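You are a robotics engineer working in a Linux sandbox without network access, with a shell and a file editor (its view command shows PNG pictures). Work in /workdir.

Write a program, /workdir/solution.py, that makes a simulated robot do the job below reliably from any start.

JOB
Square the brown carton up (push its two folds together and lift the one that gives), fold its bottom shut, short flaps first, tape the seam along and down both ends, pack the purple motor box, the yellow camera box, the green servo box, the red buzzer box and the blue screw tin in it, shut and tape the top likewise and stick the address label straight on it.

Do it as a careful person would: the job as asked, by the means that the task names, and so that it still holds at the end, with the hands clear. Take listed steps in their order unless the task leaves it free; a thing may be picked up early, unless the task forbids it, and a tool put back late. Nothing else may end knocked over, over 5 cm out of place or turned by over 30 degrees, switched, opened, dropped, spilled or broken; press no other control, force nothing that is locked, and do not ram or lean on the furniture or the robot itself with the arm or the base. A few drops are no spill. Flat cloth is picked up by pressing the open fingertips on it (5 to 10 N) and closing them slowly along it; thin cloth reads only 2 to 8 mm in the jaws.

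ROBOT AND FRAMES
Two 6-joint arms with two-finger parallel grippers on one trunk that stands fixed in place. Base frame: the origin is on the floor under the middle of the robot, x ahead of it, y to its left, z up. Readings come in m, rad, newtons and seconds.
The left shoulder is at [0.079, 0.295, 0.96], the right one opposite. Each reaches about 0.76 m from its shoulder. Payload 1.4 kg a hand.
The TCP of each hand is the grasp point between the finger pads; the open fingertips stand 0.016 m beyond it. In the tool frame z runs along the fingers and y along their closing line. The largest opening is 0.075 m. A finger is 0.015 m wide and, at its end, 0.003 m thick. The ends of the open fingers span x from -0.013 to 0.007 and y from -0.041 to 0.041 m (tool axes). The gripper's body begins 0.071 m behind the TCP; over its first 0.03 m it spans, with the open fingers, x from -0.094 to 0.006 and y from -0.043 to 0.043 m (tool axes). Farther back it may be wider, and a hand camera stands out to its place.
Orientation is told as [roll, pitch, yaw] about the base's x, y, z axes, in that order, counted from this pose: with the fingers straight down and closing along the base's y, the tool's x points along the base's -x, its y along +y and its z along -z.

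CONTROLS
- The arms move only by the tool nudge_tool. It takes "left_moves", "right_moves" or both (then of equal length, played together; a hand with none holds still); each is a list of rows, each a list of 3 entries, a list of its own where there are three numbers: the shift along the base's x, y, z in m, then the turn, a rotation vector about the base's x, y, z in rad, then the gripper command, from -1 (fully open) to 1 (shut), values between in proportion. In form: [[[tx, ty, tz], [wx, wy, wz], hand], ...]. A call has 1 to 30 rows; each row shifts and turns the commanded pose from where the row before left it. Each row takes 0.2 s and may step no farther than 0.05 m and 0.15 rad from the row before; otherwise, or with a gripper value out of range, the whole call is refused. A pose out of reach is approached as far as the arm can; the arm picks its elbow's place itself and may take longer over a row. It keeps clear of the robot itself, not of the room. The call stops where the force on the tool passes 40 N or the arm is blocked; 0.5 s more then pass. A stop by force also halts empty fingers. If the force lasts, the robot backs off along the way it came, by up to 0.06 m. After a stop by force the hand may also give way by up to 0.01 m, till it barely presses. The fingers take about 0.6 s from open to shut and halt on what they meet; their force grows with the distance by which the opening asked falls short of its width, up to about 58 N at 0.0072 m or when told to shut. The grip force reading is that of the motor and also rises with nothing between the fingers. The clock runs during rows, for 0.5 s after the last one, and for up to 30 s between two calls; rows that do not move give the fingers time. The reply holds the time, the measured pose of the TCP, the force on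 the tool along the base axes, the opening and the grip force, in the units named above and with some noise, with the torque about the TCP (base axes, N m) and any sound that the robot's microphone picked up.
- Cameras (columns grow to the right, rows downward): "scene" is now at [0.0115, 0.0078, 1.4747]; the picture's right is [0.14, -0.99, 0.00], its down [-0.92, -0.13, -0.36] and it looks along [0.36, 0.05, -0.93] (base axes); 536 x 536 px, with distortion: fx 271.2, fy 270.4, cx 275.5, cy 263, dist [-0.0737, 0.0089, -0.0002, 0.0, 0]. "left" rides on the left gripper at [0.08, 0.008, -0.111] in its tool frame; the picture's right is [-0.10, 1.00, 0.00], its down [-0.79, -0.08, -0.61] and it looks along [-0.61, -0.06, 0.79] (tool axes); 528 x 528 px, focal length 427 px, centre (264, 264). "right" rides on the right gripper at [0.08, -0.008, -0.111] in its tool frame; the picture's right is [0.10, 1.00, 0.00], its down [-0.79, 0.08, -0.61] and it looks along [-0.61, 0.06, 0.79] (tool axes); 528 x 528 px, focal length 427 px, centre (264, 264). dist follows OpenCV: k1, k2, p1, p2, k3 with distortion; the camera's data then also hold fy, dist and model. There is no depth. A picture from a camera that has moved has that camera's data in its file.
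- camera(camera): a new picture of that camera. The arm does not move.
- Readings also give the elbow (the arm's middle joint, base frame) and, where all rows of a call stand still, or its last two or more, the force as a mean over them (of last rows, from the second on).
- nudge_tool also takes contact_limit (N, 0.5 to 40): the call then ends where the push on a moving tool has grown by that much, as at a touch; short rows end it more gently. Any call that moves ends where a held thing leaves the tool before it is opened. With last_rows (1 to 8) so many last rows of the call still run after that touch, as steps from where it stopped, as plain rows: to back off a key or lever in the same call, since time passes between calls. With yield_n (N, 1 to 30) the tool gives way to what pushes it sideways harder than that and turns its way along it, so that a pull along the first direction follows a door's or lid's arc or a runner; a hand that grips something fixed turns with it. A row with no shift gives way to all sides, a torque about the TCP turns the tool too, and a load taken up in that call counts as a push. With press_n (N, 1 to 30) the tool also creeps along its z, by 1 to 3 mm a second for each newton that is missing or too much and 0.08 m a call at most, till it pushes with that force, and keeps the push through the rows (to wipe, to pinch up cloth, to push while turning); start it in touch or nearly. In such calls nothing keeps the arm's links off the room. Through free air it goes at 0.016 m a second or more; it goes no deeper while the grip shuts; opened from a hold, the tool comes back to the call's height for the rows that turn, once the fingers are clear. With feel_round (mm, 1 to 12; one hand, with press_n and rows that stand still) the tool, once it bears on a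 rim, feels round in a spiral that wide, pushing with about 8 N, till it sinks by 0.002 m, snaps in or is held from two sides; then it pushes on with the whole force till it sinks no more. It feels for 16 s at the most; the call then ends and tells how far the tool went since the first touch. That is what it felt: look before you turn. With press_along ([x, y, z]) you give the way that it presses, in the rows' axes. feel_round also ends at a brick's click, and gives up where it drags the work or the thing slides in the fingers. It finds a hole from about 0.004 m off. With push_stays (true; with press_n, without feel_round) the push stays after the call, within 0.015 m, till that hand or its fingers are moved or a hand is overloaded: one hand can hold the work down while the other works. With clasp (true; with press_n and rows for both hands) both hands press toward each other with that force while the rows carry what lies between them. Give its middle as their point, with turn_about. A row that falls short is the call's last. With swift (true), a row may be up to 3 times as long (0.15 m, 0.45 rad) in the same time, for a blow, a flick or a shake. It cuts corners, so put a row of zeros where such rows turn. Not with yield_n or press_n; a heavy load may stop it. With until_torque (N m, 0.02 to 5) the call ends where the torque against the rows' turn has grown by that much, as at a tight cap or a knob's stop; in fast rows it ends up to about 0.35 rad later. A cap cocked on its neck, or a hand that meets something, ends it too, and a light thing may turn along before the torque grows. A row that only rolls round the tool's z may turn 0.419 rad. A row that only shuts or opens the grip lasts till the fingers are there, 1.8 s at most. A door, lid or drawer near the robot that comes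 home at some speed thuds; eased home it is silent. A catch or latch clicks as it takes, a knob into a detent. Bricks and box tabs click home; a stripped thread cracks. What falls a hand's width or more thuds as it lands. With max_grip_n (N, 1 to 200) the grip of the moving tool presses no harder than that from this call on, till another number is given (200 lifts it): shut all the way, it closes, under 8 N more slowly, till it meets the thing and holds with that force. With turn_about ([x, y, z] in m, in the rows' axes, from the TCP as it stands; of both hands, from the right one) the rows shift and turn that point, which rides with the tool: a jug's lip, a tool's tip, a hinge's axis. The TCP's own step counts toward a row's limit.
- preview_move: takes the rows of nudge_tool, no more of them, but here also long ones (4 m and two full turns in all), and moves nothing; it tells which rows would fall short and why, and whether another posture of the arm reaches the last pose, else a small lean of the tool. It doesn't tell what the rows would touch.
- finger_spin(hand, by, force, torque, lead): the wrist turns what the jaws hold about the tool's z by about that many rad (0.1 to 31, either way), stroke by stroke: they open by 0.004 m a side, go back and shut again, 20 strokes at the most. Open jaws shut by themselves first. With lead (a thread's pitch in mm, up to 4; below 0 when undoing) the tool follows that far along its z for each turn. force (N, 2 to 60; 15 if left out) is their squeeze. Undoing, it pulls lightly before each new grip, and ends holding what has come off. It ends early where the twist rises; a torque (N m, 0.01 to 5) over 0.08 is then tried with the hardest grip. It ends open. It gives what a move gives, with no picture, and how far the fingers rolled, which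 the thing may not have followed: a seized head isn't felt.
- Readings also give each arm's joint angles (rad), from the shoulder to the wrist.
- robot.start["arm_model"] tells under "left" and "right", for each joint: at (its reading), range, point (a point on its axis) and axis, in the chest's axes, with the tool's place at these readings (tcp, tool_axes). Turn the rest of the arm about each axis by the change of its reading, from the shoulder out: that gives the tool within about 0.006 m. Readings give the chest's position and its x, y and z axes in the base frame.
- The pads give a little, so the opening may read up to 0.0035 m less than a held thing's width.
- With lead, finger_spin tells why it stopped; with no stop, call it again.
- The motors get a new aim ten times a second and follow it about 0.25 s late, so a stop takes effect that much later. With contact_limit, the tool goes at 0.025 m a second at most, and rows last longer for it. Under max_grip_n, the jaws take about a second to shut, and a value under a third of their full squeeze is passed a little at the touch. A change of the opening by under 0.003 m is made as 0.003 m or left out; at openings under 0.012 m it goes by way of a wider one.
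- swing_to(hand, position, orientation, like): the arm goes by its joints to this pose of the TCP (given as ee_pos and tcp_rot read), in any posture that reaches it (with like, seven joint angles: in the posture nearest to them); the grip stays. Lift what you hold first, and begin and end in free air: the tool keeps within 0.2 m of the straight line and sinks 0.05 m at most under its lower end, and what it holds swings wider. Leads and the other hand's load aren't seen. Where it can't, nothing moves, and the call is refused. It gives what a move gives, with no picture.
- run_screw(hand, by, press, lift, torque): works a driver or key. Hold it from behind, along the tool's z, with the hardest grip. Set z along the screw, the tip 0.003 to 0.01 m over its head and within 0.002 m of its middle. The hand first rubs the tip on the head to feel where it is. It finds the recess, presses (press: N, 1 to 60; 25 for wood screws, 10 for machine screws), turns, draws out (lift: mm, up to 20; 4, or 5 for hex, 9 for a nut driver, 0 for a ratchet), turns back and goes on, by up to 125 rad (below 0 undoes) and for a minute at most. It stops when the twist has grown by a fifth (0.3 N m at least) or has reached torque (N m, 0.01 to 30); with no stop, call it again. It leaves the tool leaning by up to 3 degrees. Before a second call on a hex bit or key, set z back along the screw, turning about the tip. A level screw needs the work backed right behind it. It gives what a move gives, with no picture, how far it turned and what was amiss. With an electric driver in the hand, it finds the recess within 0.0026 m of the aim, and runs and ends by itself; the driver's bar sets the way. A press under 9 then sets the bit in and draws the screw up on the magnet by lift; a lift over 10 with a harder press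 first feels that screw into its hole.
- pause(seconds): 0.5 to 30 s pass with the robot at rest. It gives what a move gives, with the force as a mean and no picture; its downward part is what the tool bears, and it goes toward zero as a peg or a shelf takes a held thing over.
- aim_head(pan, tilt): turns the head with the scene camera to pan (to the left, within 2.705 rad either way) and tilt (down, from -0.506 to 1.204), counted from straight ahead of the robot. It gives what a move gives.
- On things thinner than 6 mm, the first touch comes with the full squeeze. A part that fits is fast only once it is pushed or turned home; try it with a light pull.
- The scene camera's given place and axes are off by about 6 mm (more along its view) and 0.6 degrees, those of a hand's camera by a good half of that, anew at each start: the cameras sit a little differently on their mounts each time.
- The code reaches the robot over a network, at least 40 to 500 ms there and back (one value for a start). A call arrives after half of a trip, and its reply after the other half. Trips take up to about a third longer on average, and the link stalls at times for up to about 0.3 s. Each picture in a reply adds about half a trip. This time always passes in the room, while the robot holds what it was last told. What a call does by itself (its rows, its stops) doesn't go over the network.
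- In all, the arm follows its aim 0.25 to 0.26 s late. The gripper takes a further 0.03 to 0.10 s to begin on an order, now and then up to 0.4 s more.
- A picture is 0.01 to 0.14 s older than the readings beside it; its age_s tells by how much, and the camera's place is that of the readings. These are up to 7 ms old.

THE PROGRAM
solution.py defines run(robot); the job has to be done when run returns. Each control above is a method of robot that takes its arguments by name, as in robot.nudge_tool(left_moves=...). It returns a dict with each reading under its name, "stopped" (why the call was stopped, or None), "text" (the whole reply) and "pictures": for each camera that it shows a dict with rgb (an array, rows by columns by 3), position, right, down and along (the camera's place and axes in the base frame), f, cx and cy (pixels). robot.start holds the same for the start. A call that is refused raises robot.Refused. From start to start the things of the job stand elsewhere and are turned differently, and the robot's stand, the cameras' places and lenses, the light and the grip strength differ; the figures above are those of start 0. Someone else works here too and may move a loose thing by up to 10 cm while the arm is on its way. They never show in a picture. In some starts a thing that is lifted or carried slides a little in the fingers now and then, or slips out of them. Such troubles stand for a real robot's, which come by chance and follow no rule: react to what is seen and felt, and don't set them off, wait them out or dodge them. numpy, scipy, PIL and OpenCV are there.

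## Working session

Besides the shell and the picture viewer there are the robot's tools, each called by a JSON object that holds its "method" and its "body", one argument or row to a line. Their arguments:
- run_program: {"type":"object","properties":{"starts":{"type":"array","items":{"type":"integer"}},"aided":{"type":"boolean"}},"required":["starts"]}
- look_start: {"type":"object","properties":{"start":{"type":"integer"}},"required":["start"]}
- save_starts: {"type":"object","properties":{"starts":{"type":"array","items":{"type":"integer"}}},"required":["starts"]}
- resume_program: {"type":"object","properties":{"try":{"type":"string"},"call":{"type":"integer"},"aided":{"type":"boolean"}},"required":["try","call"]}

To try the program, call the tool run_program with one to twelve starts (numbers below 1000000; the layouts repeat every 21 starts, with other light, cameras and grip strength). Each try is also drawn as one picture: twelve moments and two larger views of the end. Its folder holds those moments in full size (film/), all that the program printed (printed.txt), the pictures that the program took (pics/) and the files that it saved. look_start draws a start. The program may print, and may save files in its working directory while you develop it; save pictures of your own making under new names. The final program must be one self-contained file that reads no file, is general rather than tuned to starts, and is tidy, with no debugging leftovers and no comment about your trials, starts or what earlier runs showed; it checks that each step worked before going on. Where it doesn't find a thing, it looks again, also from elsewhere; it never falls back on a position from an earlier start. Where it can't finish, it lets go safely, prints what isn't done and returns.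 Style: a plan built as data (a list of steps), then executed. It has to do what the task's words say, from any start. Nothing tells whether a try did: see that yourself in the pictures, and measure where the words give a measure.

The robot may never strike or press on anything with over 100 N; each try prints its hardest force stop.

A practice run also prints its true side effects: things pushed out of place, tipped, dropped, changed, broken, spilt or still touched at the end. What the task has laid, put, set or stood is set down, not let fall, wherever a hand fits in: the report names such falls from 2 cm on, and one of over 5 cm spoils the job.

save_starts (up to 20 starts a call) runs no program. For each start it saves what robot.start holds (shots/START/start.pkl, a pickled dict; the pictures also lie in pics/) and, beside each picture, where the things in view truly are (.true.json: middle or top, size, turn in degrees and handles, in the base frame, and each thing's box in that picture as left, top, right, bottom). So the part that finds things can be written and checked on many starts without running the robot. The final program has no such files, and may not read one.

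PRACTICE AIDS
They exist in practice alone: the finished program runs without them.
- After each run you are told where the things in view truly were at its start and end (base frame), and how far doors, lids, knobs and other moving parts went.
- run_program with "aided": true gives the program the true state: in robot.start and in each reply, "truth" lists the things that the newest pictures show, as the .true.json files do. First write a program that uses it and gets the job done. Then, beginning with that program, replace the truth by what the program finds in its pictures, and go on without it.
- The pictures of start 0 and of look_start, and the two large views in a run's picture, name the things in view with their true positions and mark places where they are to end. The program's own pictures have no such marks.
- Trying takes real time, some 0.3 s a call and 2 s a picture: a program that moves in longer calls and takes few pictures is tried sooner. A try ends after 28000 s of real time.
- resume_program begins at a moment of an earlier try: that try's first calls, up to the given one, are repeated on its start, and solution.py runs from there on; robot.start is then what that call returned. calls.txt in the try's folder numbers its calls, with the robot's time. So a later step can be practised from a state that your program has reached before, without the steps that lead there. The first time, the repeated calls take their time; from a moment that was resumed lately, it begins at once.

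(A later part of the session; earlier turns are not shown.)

View /workdir/runs/095_start25/film.png

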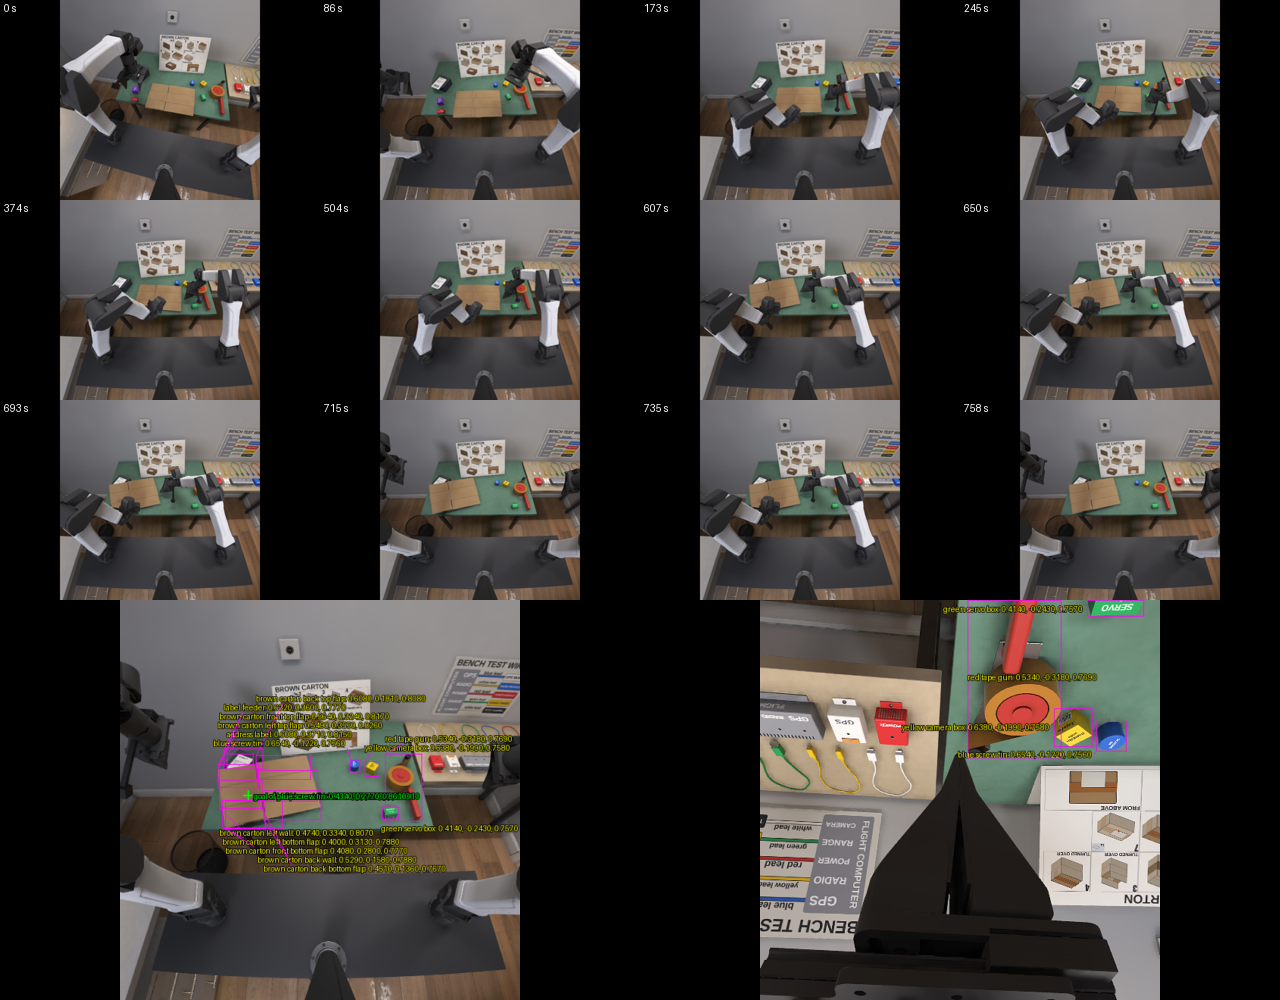

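```bash
cd /workdir; ls; wc -l src/*.py; cat src/h_opening.py
```

```text
__pycache__
ba.py
build.py
cal0.py
collect.py
dry.py
dv.py
e1.py
e2.py
e3.py
e4.py
e5.py
e6.py
ed.py
kin0.py
last.sh
lay.py
lib.py
mods.py
mont.py
ov.py
pics
plan.py
pnp.py
prim.py
pv.py
runs
see.py
shots
solution.py
src
src_0300
src_0420
src_0500
start0
t.py
t1.py
t10.py
t11.py
t12.py
t13.py
t14.py
t15.py
t16.py
t17.py
t18.py
t19.py
t2.py
t20.py
t21.py
t22.py
t23.py
t24.py
t25.py
t26.py
t27.py
t28.py
t29.py
t3.py
t30.py
t31.py
t32.py
t33.py
t34.py
t35.py
t36.py
t37.py
t4.py
t40.py
t41.py
t42.py
t43.py
t44.py
t45.py
t5.py
t6.py
t7.py
t8.py
t9.py
tail.py
v
x.py
x0.py
   170 src/a_geometry.py
   221 src/b_arms.py
   163 src/c_rig.py
   241 src/d_pictures.py
   244 src/e_things.py
   121 src/f_world.py
   318 src/g_cell.py
   276 src/h_opening.py
   248 src/i_folding.py
   213 src/j_packing.py
   332 src/k_taping.py
   107 src/l_label.py
    85 src/y_plan.py
  2739 total

# ---------------------------------------------------------------------------------------------------------------------
# Squaring the carton up and standing it on end
# ---------------------------------------------------------------------------------------------------------------------

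OVERFOLD = 133                                          # the folds spring back from here to square
FLAT = 6                                                # up to this skew the carton counts as flat
PINCH = 0.057                                           # how far from its hinge a flap is pinched


def lying_frame(carton):
    """The middle of the wall on the table, the way to the fold that stays down, and the way to the bottom flaps."""
    p, R = Thing.pose(carton)
    return level(p, TABLE), R[:, 0], R[:, 1]


def lean_limit(cell):
    """How far the lying carton can be folded over before it meets something."""
    boxes, (middle, along, _) = cell.world.boxes(CARTON, BENCH, BOARD), lying_frame(cell.carton)
    for skew in range(80, OVERFOLD + 3, 3):
        centres, radii = cell.carton.changed(skew=skew).balls(0.01)
        overhang = (centres - middle) @ along > LENGTH / 2 + 0.005
        if overhang.any() and box_gaps(centres[overhang], radii[overhang], boxes).min() < 0:
            return skew - 5
    return OVERFOLD


def plan_hold(cell, swing, last):
    """Waypoints for the left fingertips: over the table, before the lower flap, at the upper layer's edge, down on
    the lower flap, and away. While the carton is flat, that flap juts out by a narrow ledge only."""
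    (middle, along, near), skew = lying_frame(cell.carton), cell.carton.skew
    roomy = int(skew > 30)
    pitch, aside, turn = options((32, 36, 40, 28) + (46, 52) * roomy, (-0.015,) + (0.02, 0.05) * roomy, (1, -1))
    inside = np.minimum((0.12 * tan(min(skew, 45)) - 0.004) * tan(pitch - 12), 0.008)
    out = vec(0.133, 0.131, 0.119, 0.113, 0.136) - inside * vec(0, 0, 1, 1, 0) + 0.008 * sin(swing)
    up = vec(0.03, 0.0068, 0.0068, 0.0025, 0.04) + inside * vec(0, 0.6, 0.5, 0, 0)
    R = yawed(-swing) @ tool(leaning(-near, pitch), times(turn, along))
    poses = at(middle + times(aside, along) + times(out, near) + times(up, Z), R, TIP)
    swept = [plate for angle in np.linspace(60, last, 6) for plate in cell.carton.changed(skew=angle).boxes()[3:]]
    backed = cell.world[BENCH].room(middle + times(aside, along) + times(out[:, 3:4], near)) > 0.001 - 0.02 * roomy
    cost = 0.005 * (np.abs(pitch - 32) + swing) + aside + np.where(backed, 0, np.inf)
    return cell.choose('left', poses, 0, cost, (CARTON, BENCH), swept)


def plan_lift(cell, angles, hold):
    """Waypoints for the right fingertips: over the table, beside the fold that gives, and along its arc."""
    (middle, along, near), arm = lying_frame(cell.carton), cell.rig.arms['left']
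    lean, pitch, aside, turn = options((30, 38, 45), range(0, 50, 12), (-0.015, 0, 0.015, 0.03), (1, -1))
    a = np.r_[angles[0], angles[0], angles]
    reach = np.r_[0.166, 0.162, np.interp(angles, (0, 20, 100, OVERFOLD), (0.14, 0.136, 0.136, 0.13))]
    points = (middle - along * LENGTH / 2 + times(aside, near) - times(reach * cos(a), along)
              + times(0.003 + reach * sin(a) + 0.012 * (np.arange(len(a)) == 0), Z))
    lean = np.minimum(lean + a, np.interp(a, (110, OVERFOLD), (45, 34)))
    R = tool(leaning(along, lean) - times(tan(pitch), near), times(turn, near))
    cost = 0.004 * pitch - 0.006 * lean[:, 2:3] - 2 * aside
    return cell.choose('right', at(points, R, TIP), 0, cost, (CARTON, BENCH),
                       other=arm.balls(arm.joints(*hold.way[3]), hand_balls(0)))


def plan_opening(cell):
    """The angles to lift the fold through and the choices for both hands; None if the carton has to be moved first."""
    skew, limit = cell.carton.skew, lean_limit(cell)
    for last in [OVERFOLD] * (limit == OVERFOLD) + [min(limit, 105)] * int(skew < 30):
        holds = [hold for swing in (0, 20, 40) if (hold := plan_hold(cell, swing, last)).way]
        angles = np.linspace(max(skew - 25, 0), last, 2 + int((last - skew) / 11))
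        pairs = [(hold, lift) for hold in holds if (lift := plan_lift(cell, angles, hold)).way]
        if pairs:
            return angles, *map(best_of, max(pairs, key=lambda pair: pair[0].score + pair[1].score))
    return None


def hold_flap_down(cell, before, edge, down):
    """Slides the left fingertips in over the lower flap and presses on it. The height at which they come to rest
    tells whether they have landed on the upper layer or on the table instead."""
    rig, servo, near, rise = cell.rig, Servo(cell.rig), lying_frame(cell.carton)[2], 0.0
    for attempt in range(3):
        if attempt:
            rig.go({'left': shifted(edge, servo.lead['left'] + 0.003 * Z)}, step=0.008)
        for u in (0, 0, 0.4, 0.7, 1):
            servo.go({'left': shifted(before, (edge[0] - before[0]) * u + rise * Z)})
        pose = shifted(down, servo.lead['left'])
        rig.go({'left': pose}, step=0.002, hold=1)
        rig.go({'left': rig.arms['left'].pressing(pose, 9 * Z + near)}, step=0.003, hold=2)
        error = rig.place_of('left')[2] - TABLE - CARD
        if abs(error) < 0.0027 or cell.carton.skew > 3 * FLAT:
            break
        rise -= 0.0015 * np.sign(error)


def layers_gape(carton, picture):
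    """Whether the left hand's picture shows a dark gap over the lower flap."""
    middle, along, near = lying_frame(carton)
    lines = times(np.linspace(-0.1, 0.1, 21), along)[:, None] + times(np.linspace(0.115, 0.06, 40), near)
    pixels = picture.project(middle + lines + CARD * Z)
    shades = sample(picture.image, pixels)[sample(picture.clear, pixels).min(1) > 0.9, :, 0]
    return len(shades) < 2 or np.median(shades.min(1) / shades.max(1)) < 0.5


def lift_fold(cell, angles, hold, lift):
    """The left hand holds the lower flap down while the right one pushes the fold that gives up and over."""
    ways = {'right': [shifted(lift.way[0], 0.03 * Z)] + lift.way, 'left': hold.way}
    (_, over, beside, *arc), held = cell.approach_carton(ways, (0, 0), 'left').values()
    rig, before, servo, done = cell.rig, cell.carton, Servo(cell.rig, 0.015), 0
    hold_flap_down(cell, *held[1:4])
    try:
        servo.follow('right', [over, shifted(beside, -0.002 * Z)], 0.008)
        for done, (angle, pose) in enumerate(zip(angles, arc)):
            if angle < 65:
                rig.go({'right': shifted(pose, servo.lead['right'] - 0.002 * Z * (angle == 0))}, step=0.008)
            else:
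                servo.go({'right': pose}, step=0.012)
            if before.skew < FLAT and done == 3 and not layers_gape(before, *cell.pictures('left')):
                return
        rig.call('pause', seconds=12)
        cell.expect(CARTON, skew=np.interp(angles[-1], (100, OVERFOLD), (50, 90)))
        cell.outcomes = [cell.carton, before]
    finally:
        back = [pose for angle, pose in zip(angles[:done + 1], arc) if angle > cell.carton.skew - 28][::-1] or [over]
        rig.move({'right': back + [shifted(back[-1], -0.06 * back[-1][1][:, 2])]}, 0.02)
        rig.move({'left': [held[2], held[1], held[4]]}, 0.015)


def detour(change):
    """How much a change of place (x, y, yaw) amounts to."""
    return norm(change[..., :2]) + 0.003 * np.abs(wrap(change[..., 2]))


def slide_flat_carton(cell):
    """Presses the open fingertips on the flat carton and slides it as near to its best place as there is room."""
    carton, rig, goal = cell.carton, cell.rig, work_spot(cell, OPENING_SPOT) + 0.07 * Y
    fixed = cell.world.boxes(CARTON, BENCH, *cell.items())
    least = np.minimum(box_gaps(*carton.balls(0.005), fixed) - 0.002, 0.005)
    shifts = grid(np.arange(-0.06, 0.061, 0.02), np.arange(-0.1, 0.101, 0.02), range(-40, 41, 10)).T
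    x, facing, pitch = options(np.arange(-0.13, 0, 0.03), range(0, 360, 30), (0, 15, 30))
    for shift in shifts[np.argsort(detour(shifts))]:
        require(detour(shift) < detour(carton.place - goal) - 0.015, 'the carton cannot be slid to a better place')
        course = np.linspace(carton.place, carton.place + wrap(goal + shift - carton.place), 7)
        sweep = joined(*(carton.changed(place=place).balls(0.005) for place in course))
        rim = carton.changed(place=course[-1] + 0.04 * level(heading(course[-1, 2]))).balls(0.005)
        if (box_gaps(*joined(sweep, rim), fixed) > least).all():
            places = course[np.r_[0, 0, :7, 6]]
            A, heights = yawed(places[:, 2]), 0.007 + np.r_[0.04, 0.008, np.zeros(7), 0.04]
            poses = at(level(places, TABLE) + apply(A, times(x, X)) + times(heights, Z),
                       A @ tool(leaning(heading(facing), pitch), -heading(facing)), CORNER)
            choices = [cell.choose(hand, poses, OPEN, 0.004 * pitch + np.abs(x + 0.07), (CARTON, BENCH)) for hand in SIDE]
            if any(choice.way for choice in choices):
                break
    cell.need_room(sweep, carton.changed(place=course[-1]).surroundings(0.015))
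    choice, servo = best_of(*choices), Servo(rig, 0.03)
    cell.travel(choice.hand, choice.way[0], OPEN)
    _, close, *along, away_pose = cell.confirm(CARTON, choice.way, 'scene')
    servo.follow(choice.hand, [close, along[0]])
    for pose in along + along[-1:]:
        servo.press({choice.hand: [pose]}, {choice.hand: 8 * Z}, CORNER, turn=0.06)
    cell.expect(CARTON, place=course[-1])
    rig.go({choice.hand: away_pose}, step=0.01)


def pushed(place, skew, spots, normals, travels):
    """Where a lying carton gets when spots on its rim (in its own frame) are pushed inwards."""
    centre = -X * WIDTH / 2 * cos(skew)
    turn = np.degrees(np.cross(spots - centre, normals)[..., 2] * travels / 0.1 ** 2)
    shift = times(travels * np.sinc(turn / 360), apply(yawed(turn / 2), normals)) + centre - yawed(turn) @ centre
    return place + apply(yawed(place[..., 2]), shift) + times(turn, Z)


def push_carton(cell):
    """Pushes the half open carton by its rim, at table height, to where it is nearer to its best place."""
    carton, world = cell.carton, cell.world
    goal = work_spot(cell, OPENING_SPOT) + 0.07 * Y * (carton.skew < 30)
    marks = np.arange(-0.1, 0.101, 0.02)
    rim = [(vec(LENGTH / 2 + 0.002, y, 0), -X) for y in marks]
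    rim += [(vec(x, side * (LONG_HINGE + FLAP - 0.001), 0), -side * Y) for x in marks for side in (1, -1)]
    spots, normals = (np.array(part)[:, None] for part in zip(*rim))
    travels = np.arange(0, 0.125, 0.012) * np.minimum(1, 0.07 / np.abs(np.cross(spots, normals)[..., 2] + 1e-9))
    places = pushed(carton.place, carton.skew, spots, normals, travels)
    then = pushed(places[:, :, None, None], carton.skew, spots, normals, travels)
    cost = 0.6 * detour(places - goal) + 0.4 * detour(then - goal).min((2, 3))
    body = carton.changed(place=np.zeros(3)).balls(0.005)[0][::3]
    bodies = level(places)[:, :, None] + body @ np.swapaxes(yawed(places[..., 2]), -1, -2)
    tips = level(places, TABLE + 0.001) + apply(yawed(places[..., 2]), spots - 0.003 * normals)
    cost += 9 * np.maximum.accumulate((world[BENCH].room(tips) < 0.002) | (world[BENCH].room(bodies.mean(2)) < 0.07), 1)
    for name in set(world.things) - {BENCH, CARTON}:
        gap = box_gaps(bodies, 0.005, world[name].boxes()).min(-1)
        bumps = np.maximum.accumulate(gap < np.minimum(gap[:, :1] - 0.001, 0.004), 1)
        cost += bumps * (0.03 if name in cell.items() else 9)
    lean, pitch, turn = options((0, 8, 16, 24), range(-45, 46, 15), (1, -1))
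    for index in np.argsort(cost[:, 1:], axis=None)[:80]:
        i, count = index // (len(travels[0]) - 1), index % (len(travels[0]) - 1) + 2
        require(cost[i, count - 1] < cost[i, 0], 'the carton cannot be pushed to a better place')
        stops, along = np.r_[0, 0, :count, count - 1, count - 1], np.cross(Z, normals[i, 0])
        R = yawed(places[i, stops, 2])
        back, up = np.r_[0.011, 0.009, [0] * count, 0.012, 0.014], np.r_[0.035, [0] * (count + 2), 0.035]
        p, R = at(tips[i, stops] - times(back, R @ normals[i, 0]) + times(up + 0.008 * np.abs(sin(pitch)), Z),
                  R @ tool(leaning(normals[i, 0], lean) + times(tan(pitch), along), times(turn, along)), TIP)
        fingers = hand_balls(0)
        fouls = box_gaps(p[:, 1, None] + fingers[:, :3] @ np.swapaxes(R[:, 1], 1, 2), fingers[:, 3], carton.boxes())
        penalty = 0.004 * (np.abs(pitch) + np.abs(lean - 8)) + np.where(fouls.min(1) > 0.003, 0, np.inf)[:, None]
        choices = [cell.choose(hand, (p, R), 0, penalty, (CARTON, BENCH), [world[BENCH].part(-0.008 * Z, Bench.half)])
                   for hand in SIDE]
        if any(choice.way for choice in choices):
            break
    cell.need_room(joined(*(carton.changed(place=place).balls(0.008) for place in places[i, :count])),
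                   carton.changed(place=places[i, count - 1]).surroundings(0.025))
    choice, servo = best_of(*choices), Servo(cell.rig)
    cell.travel(choice.hand, choice.way[0], 0)
    servo.follow(choice.hand, cell.confirm(CARTON, choice.way, 'scene'), 0.012)
    cell.expect(CARTON, place=places[i, count - 1])


def square_up(cell):
    for attempt in range(12):
        cell.look(CARTON)
        cell.see_carton(skew=8)
        if cell.carton.skew > 86 - attempt / 2:
            return
        if plan := plan_opening(cell):
            lift_fold(cell, *plan)
        elif cell.carton.skew < FLAT:
            slide_flat_carton(cell)
        else:
            push_carton(cell)
    raise Trouble('the carton does not stay square')


def tip_over(cell):
    """Pinches the upper bottom flap, draws the carton near on its far edge and tips it over that edge."""
    carton, rig = cell.carton, cell.rig
    middle, along, near = lying_frame(carton)
    standing = carton.changed(lying=False)
    goal = work_spot(cell, SHORT_FLAP_SPOT)
    tilt = vec(0, 0, 0, 20, 22, 28, 36, 46, 57, 68, 75, 82, 90, 90)
    drawn = vec(0, 0, 0, 0, 0.5, 0.85, 1, 1, 1, 1, 1, 1, 1, 1)
    first, turn, aside, yaw, nearer = options((65, 58), (1, -1), (-0.04, 0, 0.04), (75, 90, 105), (0, 0.03))
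    pitch = np.minimum(first, vec(65, 65, 65, 60, 58, 52, 46, 38, 30, 28, 28, 28, 28, 28))
    yaws = carton.place[2] + wrap(yaw - carton.place[2]) * drawn
    edge = middle - near * (LONG_HINGE + FLAP)
    pivot = level(goal, TABLE) - heading(yaw - 90) * HALF[1] - times(nearer, X)
    A, B = yawed(yaws - 90), about(Y, tilt)
    hinge = edge + (pivot - edge) * drawn[:, None] + apply(A @ B, vec(-0.164, 0, 0.155) + times(aside, Y))
    R = A @ tool(leaning(X, pitch), times(turn, Y))
    p = hinge - PINCH * np.where(tilt[:, None] > 70, apply(A @ B, X), R[..., 2])
    p[:, :2] -= times(0.72 * PINCH * cos(pitch[:, :2]), Z)
    p[:, 0] -= 0.05 * R[:, 0, :, 2]
    p[:, -1] += 0.06 * Z
    cost = (0.004 * (np.abs(yaw - 90) + np.abs(yaw - carton.place[2])) + 2 * np.abs(aside) + 0.01 * (65 - first) + nearer
            + 9 * (cell.world[BENCH].room(pivot) < 0.025 + 0.11 * np.abs(sin(yaw - 90))))
    choice = best_of(*(cell.choose(hand, (p, R), 0.05, cost, (CARTON,)) for hand in SIDE))
    hand, yaw = choice.hand, yaw[choice.index, 0]
    standing.place = level(pivot[choice.index, 0] + heading(yaw - 90) * HALF[1], yaw)
    edges = np.linspace(edge, pivot[choice.index, 0], 8)[:, None] + np.linspace(-0.11, 0.11, 9)[:, None] * along
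    cell.need_room(joined(standing.balls(0.01), (edges + 0.01 * Z, 0.012)), standing.surroundings(0.03))
    cell.travel(hand, choice.way[0], 0.05)
    way = cell.confirm(CARTON, choice.way[:4], 'scene') + choice.way[4:]
    servo = Servo(rig)
    servo.follow(hand, way[:2])
    way = [shifted(pose, servo.lead[hand]) for pose in way]
    rig.go({hand: [way[1] + (0.03,), shifted(way[1], (way[2][0] - way[1][0]) / 2) + (0.015,), way[2] + (0,)]},
           hold=4, max_grip_n=200)
    if rig.opening(hand) < 0.001:
        rig.move({hand: [way[2] + (0.05,)] * 3 + [way[1], way[0]]}, 0.015)
        raise Trouble('the fingers missed the flap')
    cell.outcomes = [standing, carton]
    rig.go({hand: way[3:10]}, step=0.015, turn=0.06)
    rig.jaws(hand, 0.03)
    rig.go({hand: way[10:]}, step=0.01)


def stand_up(cell):
    for attempt in range(4):
        cell.look(CARTON)
        if not cell.carton.lying:
            return cell.see_carton(3, 5, 6)
        require(attempt < 3, 'the carton does not stay on end')
        tip_over(cell)
```

```bash
cd /workdir; cat src/c_rig.py; cat src/g_cell.py
```

```text
# ---------------------------------------------------------------------------------------------------------------------
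# The robot: moves and pictures in the calibrated frame
# ---------------------------------------------------------------------------------------------------------------------

class Rig:
    """Sends moves to the robot and keeps track of what each hand was last told."""

    def __init__(self, robot):
        self.robot, self.reply, self.sounds = robot, dict(robot.start), []
        self.arms = {hand: Arm(hand) for hand in SIDE}
        self.head_mount = np.zeros(6)
        self.width = {hand: self.opening(hand) for hand in SIDE}
        self.aim, self.order, self.eye, self.fresh = {}, {}, {}, {}
        for hand in SIDE:
            self.take_over(hand)
            (p, R), camera = self.read_pose(hand), Picture(hand, robot.start['pictures'][hand], None)
            self.eye[hand] = (camera.p - p) @ R, R.T @ camera.R

    def call(self, control, **arguments):
        reply = getattr(self.robot, control)(**arguments)
        self.reply.update(reply)
        if control != 'camera':
            self.fresh.clear()
        self.sounds += [str(value) for key, value in reply.items() if 'heard' in key]
        return reply

    def opening(self, hand):
        return self.reply[hand + '_opening']

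    def read_joints(self, hand):
        return np.delete(self.reply[hand + '_joint angles'], 2)

    def read_pose(self, hand):
        turn = Rotation.from_euler('xyz', self.reply[hand + '_tcp_rot']).as_matrix()
        return np.array(self.reply[hand + '_ee_pos']), turn @ DOWN

    def joints(self, hand):
        return self.read_joints(hand) + self.arms[hand].slack(self.read_joints(hand))

    def pose(self, hand):
        return self.arms[hand].true_pose(self.read_pose(hand), self.read_joints(hand))

    def place_of(self, hand, spot=TIP):
        p, R = self.pose(hand)
        return p + R @ spot

    def take_over(self, hand):
        """After a stop the command is where the hand stands."""
        self.aim[hand], self.order[hand] = self.pose(hand), self.read_pose(hand)

    def renew_aim(self, hand):
        """After a change to the arm's model the same order means another aim."""
        self.aim[hand] = self.arms[hand].true_pose(self.order[hand], self.read_joints(hand))

    def picture(self, name):
        """A camera's picture; it is taken anew once the robot has moved."""
        if name not in self.fresh:
            self.fresh[name] = self.call('camera', camera=name)['pictures'][name]
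        picture = self.placed(Picture(name, self.fresh[name], None if name == 'scene' else self.read_joints(name)))
        for hand, arm in self.arms.items():
            arm.hide_in(picture, self.joints(hand), self.opening(hand))
        return picture

    def placed(self, picture, noise=0.0):
        """Gives a picture the true place of its camera."""
        (p, R), mount = picture.reading, self.head_mount
        if picture.name != 'scene':
            arm = self.arms[picture.name]
            (p, R), mount = arm.true_pose((p, R), picture.joints, noise), arm.mount
        picture.p, picture.R = p + R @ mount[:3], R @ spin(mount[3:])
        return picture

    def track(self, ways, step, turn):
        """Cuts the hands' lists of waypoints into equally many short steps."""
        now = {hand: self.aim[hand] + (self.width[hand],) for hand in ways}
        track = {hand: [] for hand in ways}
        for i in range(max(map(len, ways.values()))):
            legs = {}
            for hand, way in ways.items():
                goal, (p, R, width) = way[min(i, len(way) - 1)], now[hand]
                require(np.isfinite(goal[0]).all(), 'a pose is out of reach')
                legs[hand] = goal[0] - p, unspin(goal[1] @ R.T), goal[2] if len(goal) > 2 else width
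            count = int(max(max(norm(d) / step, norm(w) / turn) for d, w, _ in legs.values()) - 1e-6) + 1
            for hand, (d, w, width) in legs.items():
                for _ in range(count):
                    now[hand] = now[hand][0] + d / count, spin(w / count) @ now[hand][1], width
                    track[hand].append(now[hand])
        return track

    def move(self, ways, step=0.035, turn=0.12, hold=0, **options):
        """Moves one or both hands along straight lines through waypoints. Returns why it stopped short, if it did."""
        track = self.track({hand: way if isinstance(way, list) else [way] for hand, way in ways.items()}, step, turn)
        rows, orders = {hand: [] for hand in ways}, {hand: [] for hand in ways}
        for hand, arm in ((hand, self.arms[hand]) for hand in ways):
            track[hand] += track[hand][-1:] * hold
            last, order = self.aim[hand], self.order[hand]
            for goal in track[hand]:
                new = order
                if norm(goal[0] - last[0]) + np.abs(goal[1] - last[1]).max() > 1e-7:
                    q = arm.joints(*goal[:2])
                    new = arm.reading_for(goal, q if np.isfinite(q).all() else self.joints(hand))
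                rows[hand].append([(new[0] - order[0]).tolist(), unspin(new[1] @ order[1].T).round(9).tolist(),
                                   float(np.clip(1 - 2 * goal[2] / OPEN, -1, 1))])
                orders[hand].append(new)
                last, order = goal, new
        count = len(next(iter(rows.values())))
        for first in range(0, count, 30):
            end = min(first + 30, count)
            reply = self.call('nudge_tool', **{hand + '_moves': rows[hand][first:end] for hand in ways}, **options)
            short = any('out of reach' in key for key in reply)
            for hand in ways:
                self.aim[hand], self.width[hand] = track[hand][end - 1][:2], track[hand][end - 1][2]
                self.order[hand] = orders[hand][end - 1]
                if reply['stopped'] or short:
                    self.take_over(hand)
            if reply['stopped'] or short:
                return reply['stopped'] or 'cut short, out of reach'
        return None

    def go(self, ways, **options):
        stopped = self.move(ways, **options)
        require(not stopped, f'a move was {stopped}')

    def nudge(self, hand, shift, **options):
        return self.move({hand: shifted(self.aim[hand], shift)}, **options)

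    def jaws(self, hand, width, **options):
        self.move({hand: self.aim[hand] + (width,)}, hold=3, **options)
        return self.opening(hand)


class Servo:
    """Moves hands in short calls and learns from each by how much the soft joints leave them behind."""

    def __init__(self, rig, limit=0.025):
        self.rig, self.limit = rig, limit
        self.lead = {hand: np.zeros(3) for hand in SIDE}
        self.miss = {hand: np.zeros(3) for hand in SIDE}

    def go(self, goals, step=0.008, **options):
        stopped = self.rig.move({hand: shifted(goal, self.lead[hand]) for hand, goal in goals.items()}, step, **options)
        require(not stopped or 'left the tool' in stopped, f'a move was {stopped}')
        for hand, goal in goals.items():
            self.miss[hand] = self.rig.pose(hand)[0] - goal[0]
            self.lead[hand] = np.clip(self.lead[hand] - 0.8 * self.miss[hand] * (not stopped), -self.limit, self.limit)

    def follow(self, hand, way, step=0.015):
        for pose in way:
            self.go({hand: pose}, step)

    def press(self, ways, forces, spot=TIP, step=0.01, **options):
        """Moves along waypoints while the world pushes a spot of each hand with a force, which sets the depth."""
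        self.rig.go({hand: [self.rig.arms[hand].pressing(shifted(pose, self.lead[hand]), forces[hand], spot)
                            for pose in way] for hand, way in ways.items()}, step=step, **options)
        for hand, way in ways.items():
            miss, normal = self.rig.pose(hand)[0] - way[-1][0], unit(forces[hand])
            self.miss[hand] = miss - normal * (miss @ normal)
            self.lead[hand] = np.clip(self.lead[hand] - 0.6 * self.miss[hand], -self.limit, self.limit)

    def worst(self):
        return max(norm(miss) for miss in self.miss.values())


# ---------------------------------------------------------------------------------------------------------------------
# The work cell: choosing poses, travelling and looking
# ---------------------------------------------------------------------------------------------------------------------

Choice = namedtuple('Choice', 'score hand index way blockers swept')
NO_LOAD = np.zeros((0, 4))
HEAD_TILT = 1.0
PARKED = {hand: (vec(0.33, 0.42 * side, 1.05), about(Y, -25) @ DOWN) for hand, side in SIDE.items()}


class InTheWay(Trouble):
    """Some of the things to be packed stand where a move needs room."""

    def __init__(self, names, swept):
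        super().__init__('no room because of the ' + ' and the '.join(names))
        self.names, self.swept = names, swept


class Moved(Trouble):
    """A thing is no longer where the move was planned for."""


def best_of(*choices):
    """The best of some choices, provided that it is possible and nothing stands in its way."""
    best = max(choices, key=lambda choice: choice.score)
    require(best.way, 'no pose of the hand has the reach and the room')
    if best.blockers:
        raise InTheWay(best.blockers, best.swept)
    return best


class Cell:
    def __init__(self, robot):
        self.rig, self.world = Rig(robot), World()
        self.load = dict.fromkeys(SIDE, NO_LOAD)        # balls of what each hand carries, in its tool frame
        self.padding = 0.025                            # added to the hands until the arms are calibrated
        self.held = {}                                  # the thing to be packed that a hand carries
        self.grip = self.gun_home = self.gun_rest = None
        self.outcomes = []                              # states that the carton may be in, the likeliest first
        self.lost = set()                               # things that are not where they were last seen
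        self.stuck = set()                              # things that could not be set aside

    @property
    def carton(self):
        return self.world[CARTON]

    def expect(self, name, **changes):
        self.world.things[name] = self.world[name].changed(**changes)
        if 'place' in changes:
            self.stuck.clear()

    def hand(self, hand, width=None):
        fingers = hand_balls(self.rig.width[hand] if width is None else width)
        return np.vstack([fingers, self.load[hand]]) + vec(0, 0, 0, self.padding)

    def arm_balls(self, hand):
        return self.rig.arms[hand].balls(self.rig.joints(hand), self.hand(hand))

    def items(self, *left_out):
        """The things that can be set aside."""
        return [name for name in self.world.things if name in SIZES and name not in (*left_out, *self.stuck)]

    def choose(self, hand, poses, width, cost=0.0, skip=(), extra=(), other=None, room=0.012):
        """Picks from poses (options by waypoints) the option with the most reach and room and the least cost.
        skip names things that may be touched; extra boxes and the other arm's balls may not."""
        arm, items = self.rig.arms[hand], self.items(*skip)
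        balls = hand_balls(self.rig.width[hand] if width is None else width) + vec(0, 0, 0, self.padding)
        p, R = poses[0], np.broadcast_to(poses[1], poses[0].shape + (3,))
        q = arm.joints(p, R)
        margin = arm.margin(q).min(1)
        hope = np.where(margin > 0.03, np.minimum(margin, 0.25) - np.ravel(cost), -np.inf)
        boxes = [self.world[name].boxes()[0] for name in items] + self.world.boxes(*skip, *items) + list(extra)
        score, index, order = -np.inf, None, np.argsort(-hope)
        for some in np.split(order, range(30, len(order), 30)):
            if not len(some := some[hope[some] > score]):
                break
            gaps = arm.gaps(q[some], balls, boxes, other).min(1)
            blocked = gaps[:, :len(items)] < 0.003
            tightest = np.minimum(np.where(blocked, 1, gaps[:, :len(items)]).min(1, initial=room),
                                  gaps[:, len(items):].min(1))
            scores = np.where(tightest > 0.001, hope[some] - 0.3 * (1 - tightest / room) - blocked.sum(1), -np.inf)
            if scores.max() > score:
                score, index, blockers = scores.max(), some[scores.argmax()], blocked[scores.argmax()]
        if index is None:
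            return Choice(score, hand, None, [], [], None)
        return Choice(score, hand, index, list(zip(p[index], R[index])), list(itertools.compress(items, blockers)),
                      joined(arm.balls(q[index], balls)))

    def need_room(self, needed, wanted=None):
        """Makes sure that no thing to be packed stands within the needed balls nor, if it can be helped, the wanted."""
        def within(balls, names):
            return [name for name in names if name in self.world.things
                    and box_gaps(*balls, self.world[name].boxes()).min() < 0]

        require(not within(needed, self.stuck), 'there is no room')
        both = joined(needed, wanted or needed)
        if names := within(both, self.items()):
            raise InTheWay(names, both)

    def way_to(self, hand, pose, width):
        """Waypoints that lead a hand to a pose through free air."""
        rig, arm = self.rig, self.rig.arms[hand]
        width = rig.width[hand] if width is None else width
        start, goal = arm.joints(*rig.aim[hand]), arm.joints(*pose[:2])
        require(arm.margin(goal) > 0, 'a pose is out of reach')
        path = arm.route(start if arm.margin(start) > -0.2 else rig.joints(hand), goal,
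                         self.hand(hand, max(width, rig.width[hand])), self.world.boxes(), self.arm_balls(OTHER[hand]))
        return [pose + (width,) for pose in arm.poses_along(path, 0.025 if len(self.load[hand]) else 0.038)]

    def travel(self, hand, pose, width=None):
        self.rig.go({hand: self.way_to(hand, pose, width)}, step=0.04, hold=1)

    def travel_both(self, poses, widths=(None, None)):
        """Moves the hands together where they keep apart that way, else one after the other."""
        ways = {hand: self.way_to(hand, pose, width) for (hand, pose), width in zip(poses.items(), widths)}
        rows, balls = np.arange(max(map(len, ways.values()))), []
        for hand, way in ways.items():
            arm, (p, R, _) = self.rig.arms[hand], map(np.array, zip(*way))
            balls += arm.balls(arm.joints(p, R)[np.minimum(rows, len(way) - 1)], self.hand(hand, OPEN))
        apart = ball_gap(*balls)
        if apart.min() > min(0.07, apart[0] - 0.005, apart[-1] - 0.005) > 0.02:
            self.rig.go(ways, step=0.04, hold=1)
        else:
            for (hand, pose), width in zip(poses.items(), widths):
                self.travel(hand, pose, width)

    def park(self, *hands):
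        """Takes hands out of the way and out of the head's view."""
        poses = {hand: PARKED[hand] for hand in hands or SIDE if not self.parked(hand)}
        if len(poses) == 2:
            self.travel_both(poses)
        elif poses:
            self.travel(*poses.popitem())

    def parked(self, hand):
        return norm(self.rig.aim[hand][0] - PARKED[hand][0]) < 0.03

    def pictures(self, *cameras):
        pictures = [self.rig.picture(camera) for camera in cameras]
        for picture, hand in itertools.product(pictures, SIDE):
            p, R = self.rig.pose(hand)
            for ball in self.load[hand]:
                picture.hide((p + R @ ball[:3])[None], ball[3:] + 0.005)
        return pictures

    def view(self, hand, target, direction, distance):
        """A picture of a point from the hand's camera, taken from about a direction and distance."""
        rng, (spot, axes), arm = np.random.default_rng(0), self.rig.eye[hand], self.rig.arms[hand]
        along = unit(unit(direction) + rng.normal(0, 0.3, (3000, 3)) * rng.random((3000, 1)))
        far = distance * np.exp(rng.normal(0, 0.12, 3000))
        R = tool(along, rng.normal(size=(3000, 3))) @ about(X, -12) @ axes.T
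        p, R = at(target - times(far, along), R, spot)
        cost = (np.arccos(np.minimum(along @ unit(direction), 1)) + np.abs(np.log(far / distance))
                + 0.4 * np.nan_to_num(norm((arm.joints(p, R) - self.rig.joints(hand)) * JOINT_LEVER)))
        choice = self.choose(hand, (p[:, None], R[:, None]), None, cost, other=self.arm_balls(OTHER[hand]), room=0.05)
        require(choice.way and not choice.blockers, 'the hand finds no place to look from')
        self.travel(hand, choice.way[0])
        return self.pictures(hand)[0]

    def other_views(self):
        """Pictures of the table from ever other places."""
        self.park()
        yield self.pictures('scene')
        for pan in (0.3, -0.3):
            self.rig.call('aim_head', pan=pan, tilt=HEAD_TILT + 0.1)
            pictures = self.pictures('scene')
            self.rig.call('aim_head', pan=0, tilt=HEAD_TILT)
            yield pictures
        for y, hand in itertools.product((0.27, 0.08), SIDE):
            picture = self.view(hand, vec(0.5, y * SIDE[hand], TABLE), leaning(X, 15), 0.36)
            self.park(hand)
            yield [picture]

    def search(self, name, pictures):
        if found := self.world.search(name, self.world[name], pictures):
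            self.world.things[name] = found
            self.lost.discard(name)

    def look(self, *names):
        """Looks at the table afresh. The named things are searched for until they are found."""
        self.park()
        pictures = self.pictures('scene')
        if self.outcomes:
            states, results = zip(*(self.world.refine(CARTON, state, pictures, 3) for state in self.outcomes))
            if results[0].match < 1.5 * GOOD_MATCH:
                states += tuple(filter(None, (self.world.search(CARTON, state, pictures) for state in self.outcomes)))
            self.world.things[CARTON] = max(states, key=lambda state: agreement(state.solids(), pictures[0]))
            self.outcomes = []
        for name in [name for name in self.world.things if name not in (BENCH, BOARD)]:
            thing, result = self.world.refine(name, self.world[name], pictures)
            if result.seen > 0.35 and result.match > GOOD_MATCH:
                self.world.things[name] = thing
                self.lost.discard(name)
            elif result.seen > 0.35 or name in self.lost:
                self.lost.add(name)
                self.search(name, pictures)
        views = self.other_views()
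        while lost := sorted(self.lost & set(names)):
            require(pictures := next(views, None), f'the {lost[0]} is nowhere to be seen')
            for name in lost:
                self.search(name, pictures)
        self.park()

    def confirm(self, name, way, *cameras):
        """A last look before the hand closes in. Returns the waypoints, shifted along with the thing."""
        before, pictures = self.world[name], self.pictures(*cameras)
        after, result = self.world.refine(name, before, pictures)
        if result.seen < 0.25:
            return way
        if result.match < GOOD_MATCH:
            self.lost.add(name)
            self.search(name, pictures)
            raise Moved(f'the {name} is not where it was')
        if getattr(before, 'round', False):
            after.place[2] = before.place[2]
        self.world.things[name] = after
        if norm(after.place[:2] - before.place[:2]) > 0.012:
            raise Moved(f'the {name} has been shifted')
        (p0, R0), (p1, R1) = before.pose(), after.pose()
        return [(p1 + R1 @ R0.T @ (pose[0] - p0), R1 @ R0.T @ pose[1]) + tuple(pose[2:]) for pose in way]

    def approach_carton(self, ways, widths, *cameras):
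        """Brings both hands to their first waypoints and has a last look. Returns the corrected waypoints."""
        self.travel_both({hand: way[0] for hand, way in ways.items()}, widths)
        both = iter(self.confirm(CARTON, sum(ways.values(), []), 'scene', *cameras))
        return {hand: [next(both) for _ in way] for hand, way in ways.items()}

    def measure_carton(self, pictures, place=1.0, skew=0.0, flaps=0.0):
        """Fits the carton's place, skew and upper flaps, each within some doubt. Returns how well it matches."""
        carton, screens = self.carton, self.world.screens(CARTON)
        expected = np.r_[carton.place, carton.skew, carton.flaps[1]]
        spread = np.r_[carton.doubt * place, skew, np.broadcast_to(flaps, 4)]

        def shaped(some):
            values = expected.copy()
            values[spread > 0] = some
            return carton.changed(place=values[:3], skew=values[3], flaps=np.array([carton.flaps[0], values[4:]]))

        result = fit(lambda some: (shaped(some).solids() + screens, pictures), expected[spread > 0],
                     spread[spread > 0], (1, 0.5, 0.25))
        if result.match > GOOD_MATCH:
            self.world.things[CARTON] = shaped(result.values)
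        return result.match

    def see_carton(self, place=2.0, skew=0.0, flaps=0.0):
        """Parks the arms and measures the carton, which has to be in about the expected state."""
        self.park()
        pictures = self.pictures('scene')
        if self.measure_carton(pictures, place, skew, flaps) <= GOOD_MATCH:
            self.look(CARTON)
            require(self.measure_carton(pictures, place, skew, flaps) > GOOD_MATCH, 'the carton is not as expected')
        return pictures[0]

    def flap_pair(self):
        """The indices of the flaps to the left and right."""
        return [self.carton.side(Y * SIDE[hand])[0] for hand in SIDE]

    def see_flap_pair(self):
        """Measures the carton and returns the angles of the flaps to its left and right, whatever they are."""
        picture = self.see_carton(skew=3, flaps=4)
        for side in self.flap_pair():
            angles = np.arange(-60, 141, 6)
            merits = [agreement(self.carton.with_flap(side, angle).solids(), picture) for angle in angles]
            self.carton.flaps[1, side] = angles[np.argmax(merits - np.abs(angles - self.carton.flaps[1, side]) / 15)]
        self.measure_carton([picture], 0.5, 2, 4)
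        return self.carton.flaps[1, self.flap_pair()]

    def expect_flap_pair(self, angle):
        self.carton.flaps[1, self.flap_pair()] = angle


def calibration_poses(cell, hand, count):
    """Postures, as different as can be, in which the hand's camera sees much of the things."""
    rng, arm, (spot, axes) = np.random.default_rng(0), cell.rig.arms[hand], cell.rig.eye[hand]
    marks = [thing.pose()[0] for name, thing in cell.world.things.items() if name not in (BENCH, BOARD, CARTON)] * 2
    marks = np.array(marks + [plate.centre for plate in cell.carton.boxes()[6:]])
    p = rng.uniform((0.26, -0.12, 0.87), (0.56, 0.42, 1.02), (30000, 3)) * vec(1, SIDE[hand], 1)
    R = tool(level(rng.normal(0, 0.6, p.shape), -1), rng.normal(size=p.shape))
    rays = marks - (p + R @ spot)[:, None]
    x, y, depth = np.moveaxis(rays @ (R @ axes), 2, 0)
    in_view = (np.abs(x) < 0.55 * depth) & (y > -0.55 * depth) & (y < np.where(np.abs(x) < 0.18 * depth, 0.2, -0.15) * depth)
    shown = (in_view & (depth < 0.5) & (unit(rays)[..., 2] < -0.45)).sum(1)
    q = arm.joints(p, R)
    good = np.flatnonzero((arm.margin(q) > 0.15) & (shown >= 5))
    good = good[arm.gaps(q[good], cell.hand(hand, OPEN), cell.world.boxes()).min(1) > 0.035]
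    picks = [good[shown[good].argmax()]]
    while len(picks) < count:
        novelty = norm((q[good, None] - q[picks]) * vec(1, 1, 1, 1, 1, 0.6)).min(1)
        picks.append(good[np.argmax(novelty * np.sqrt(np.minimum(shown[good], 10)))])
    now = cell.rig.joints(hand)
    while picks:
        picks.sort(key=lambda i: -norm((q[i] - now) * JOINT_LEVER))
        now = q[picks.pop()]
        yield arm.pose(now)


def get_ready(cell):
    """Finds all things and calibrates the robot against them."""
    rig = cell.rig
    rig.call('aim_head', pan=0, tilt=HEAD_TILT)
    cell.world = World()
    for pictures in cell.other_views():
        if not (missing := cell.world.survey(pictures)):
            break
    require(not missing, 'not found: ' + ', '.join(missing))
    pictures = cell.pictures('scene')
    for hand in SIDE:
        for pose in calibration_poses(cell, hand, 9):
            cell.travel(hand, pose, OPEN)
            pictures += cell.pictures(hand)
        cell.park(hand)
    match, count = calibrate(rig, cell.world, pictures)
    require(match > GOOD_MATCH and count >= 6, 'the pictures of the hands do not agree')
    cell.padding = 0.0
    for name in (BENCH, BOARD):
        cell.world.things[name] = cell.world.refine(name, cell.world[name], pictures[:1])[0]
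```

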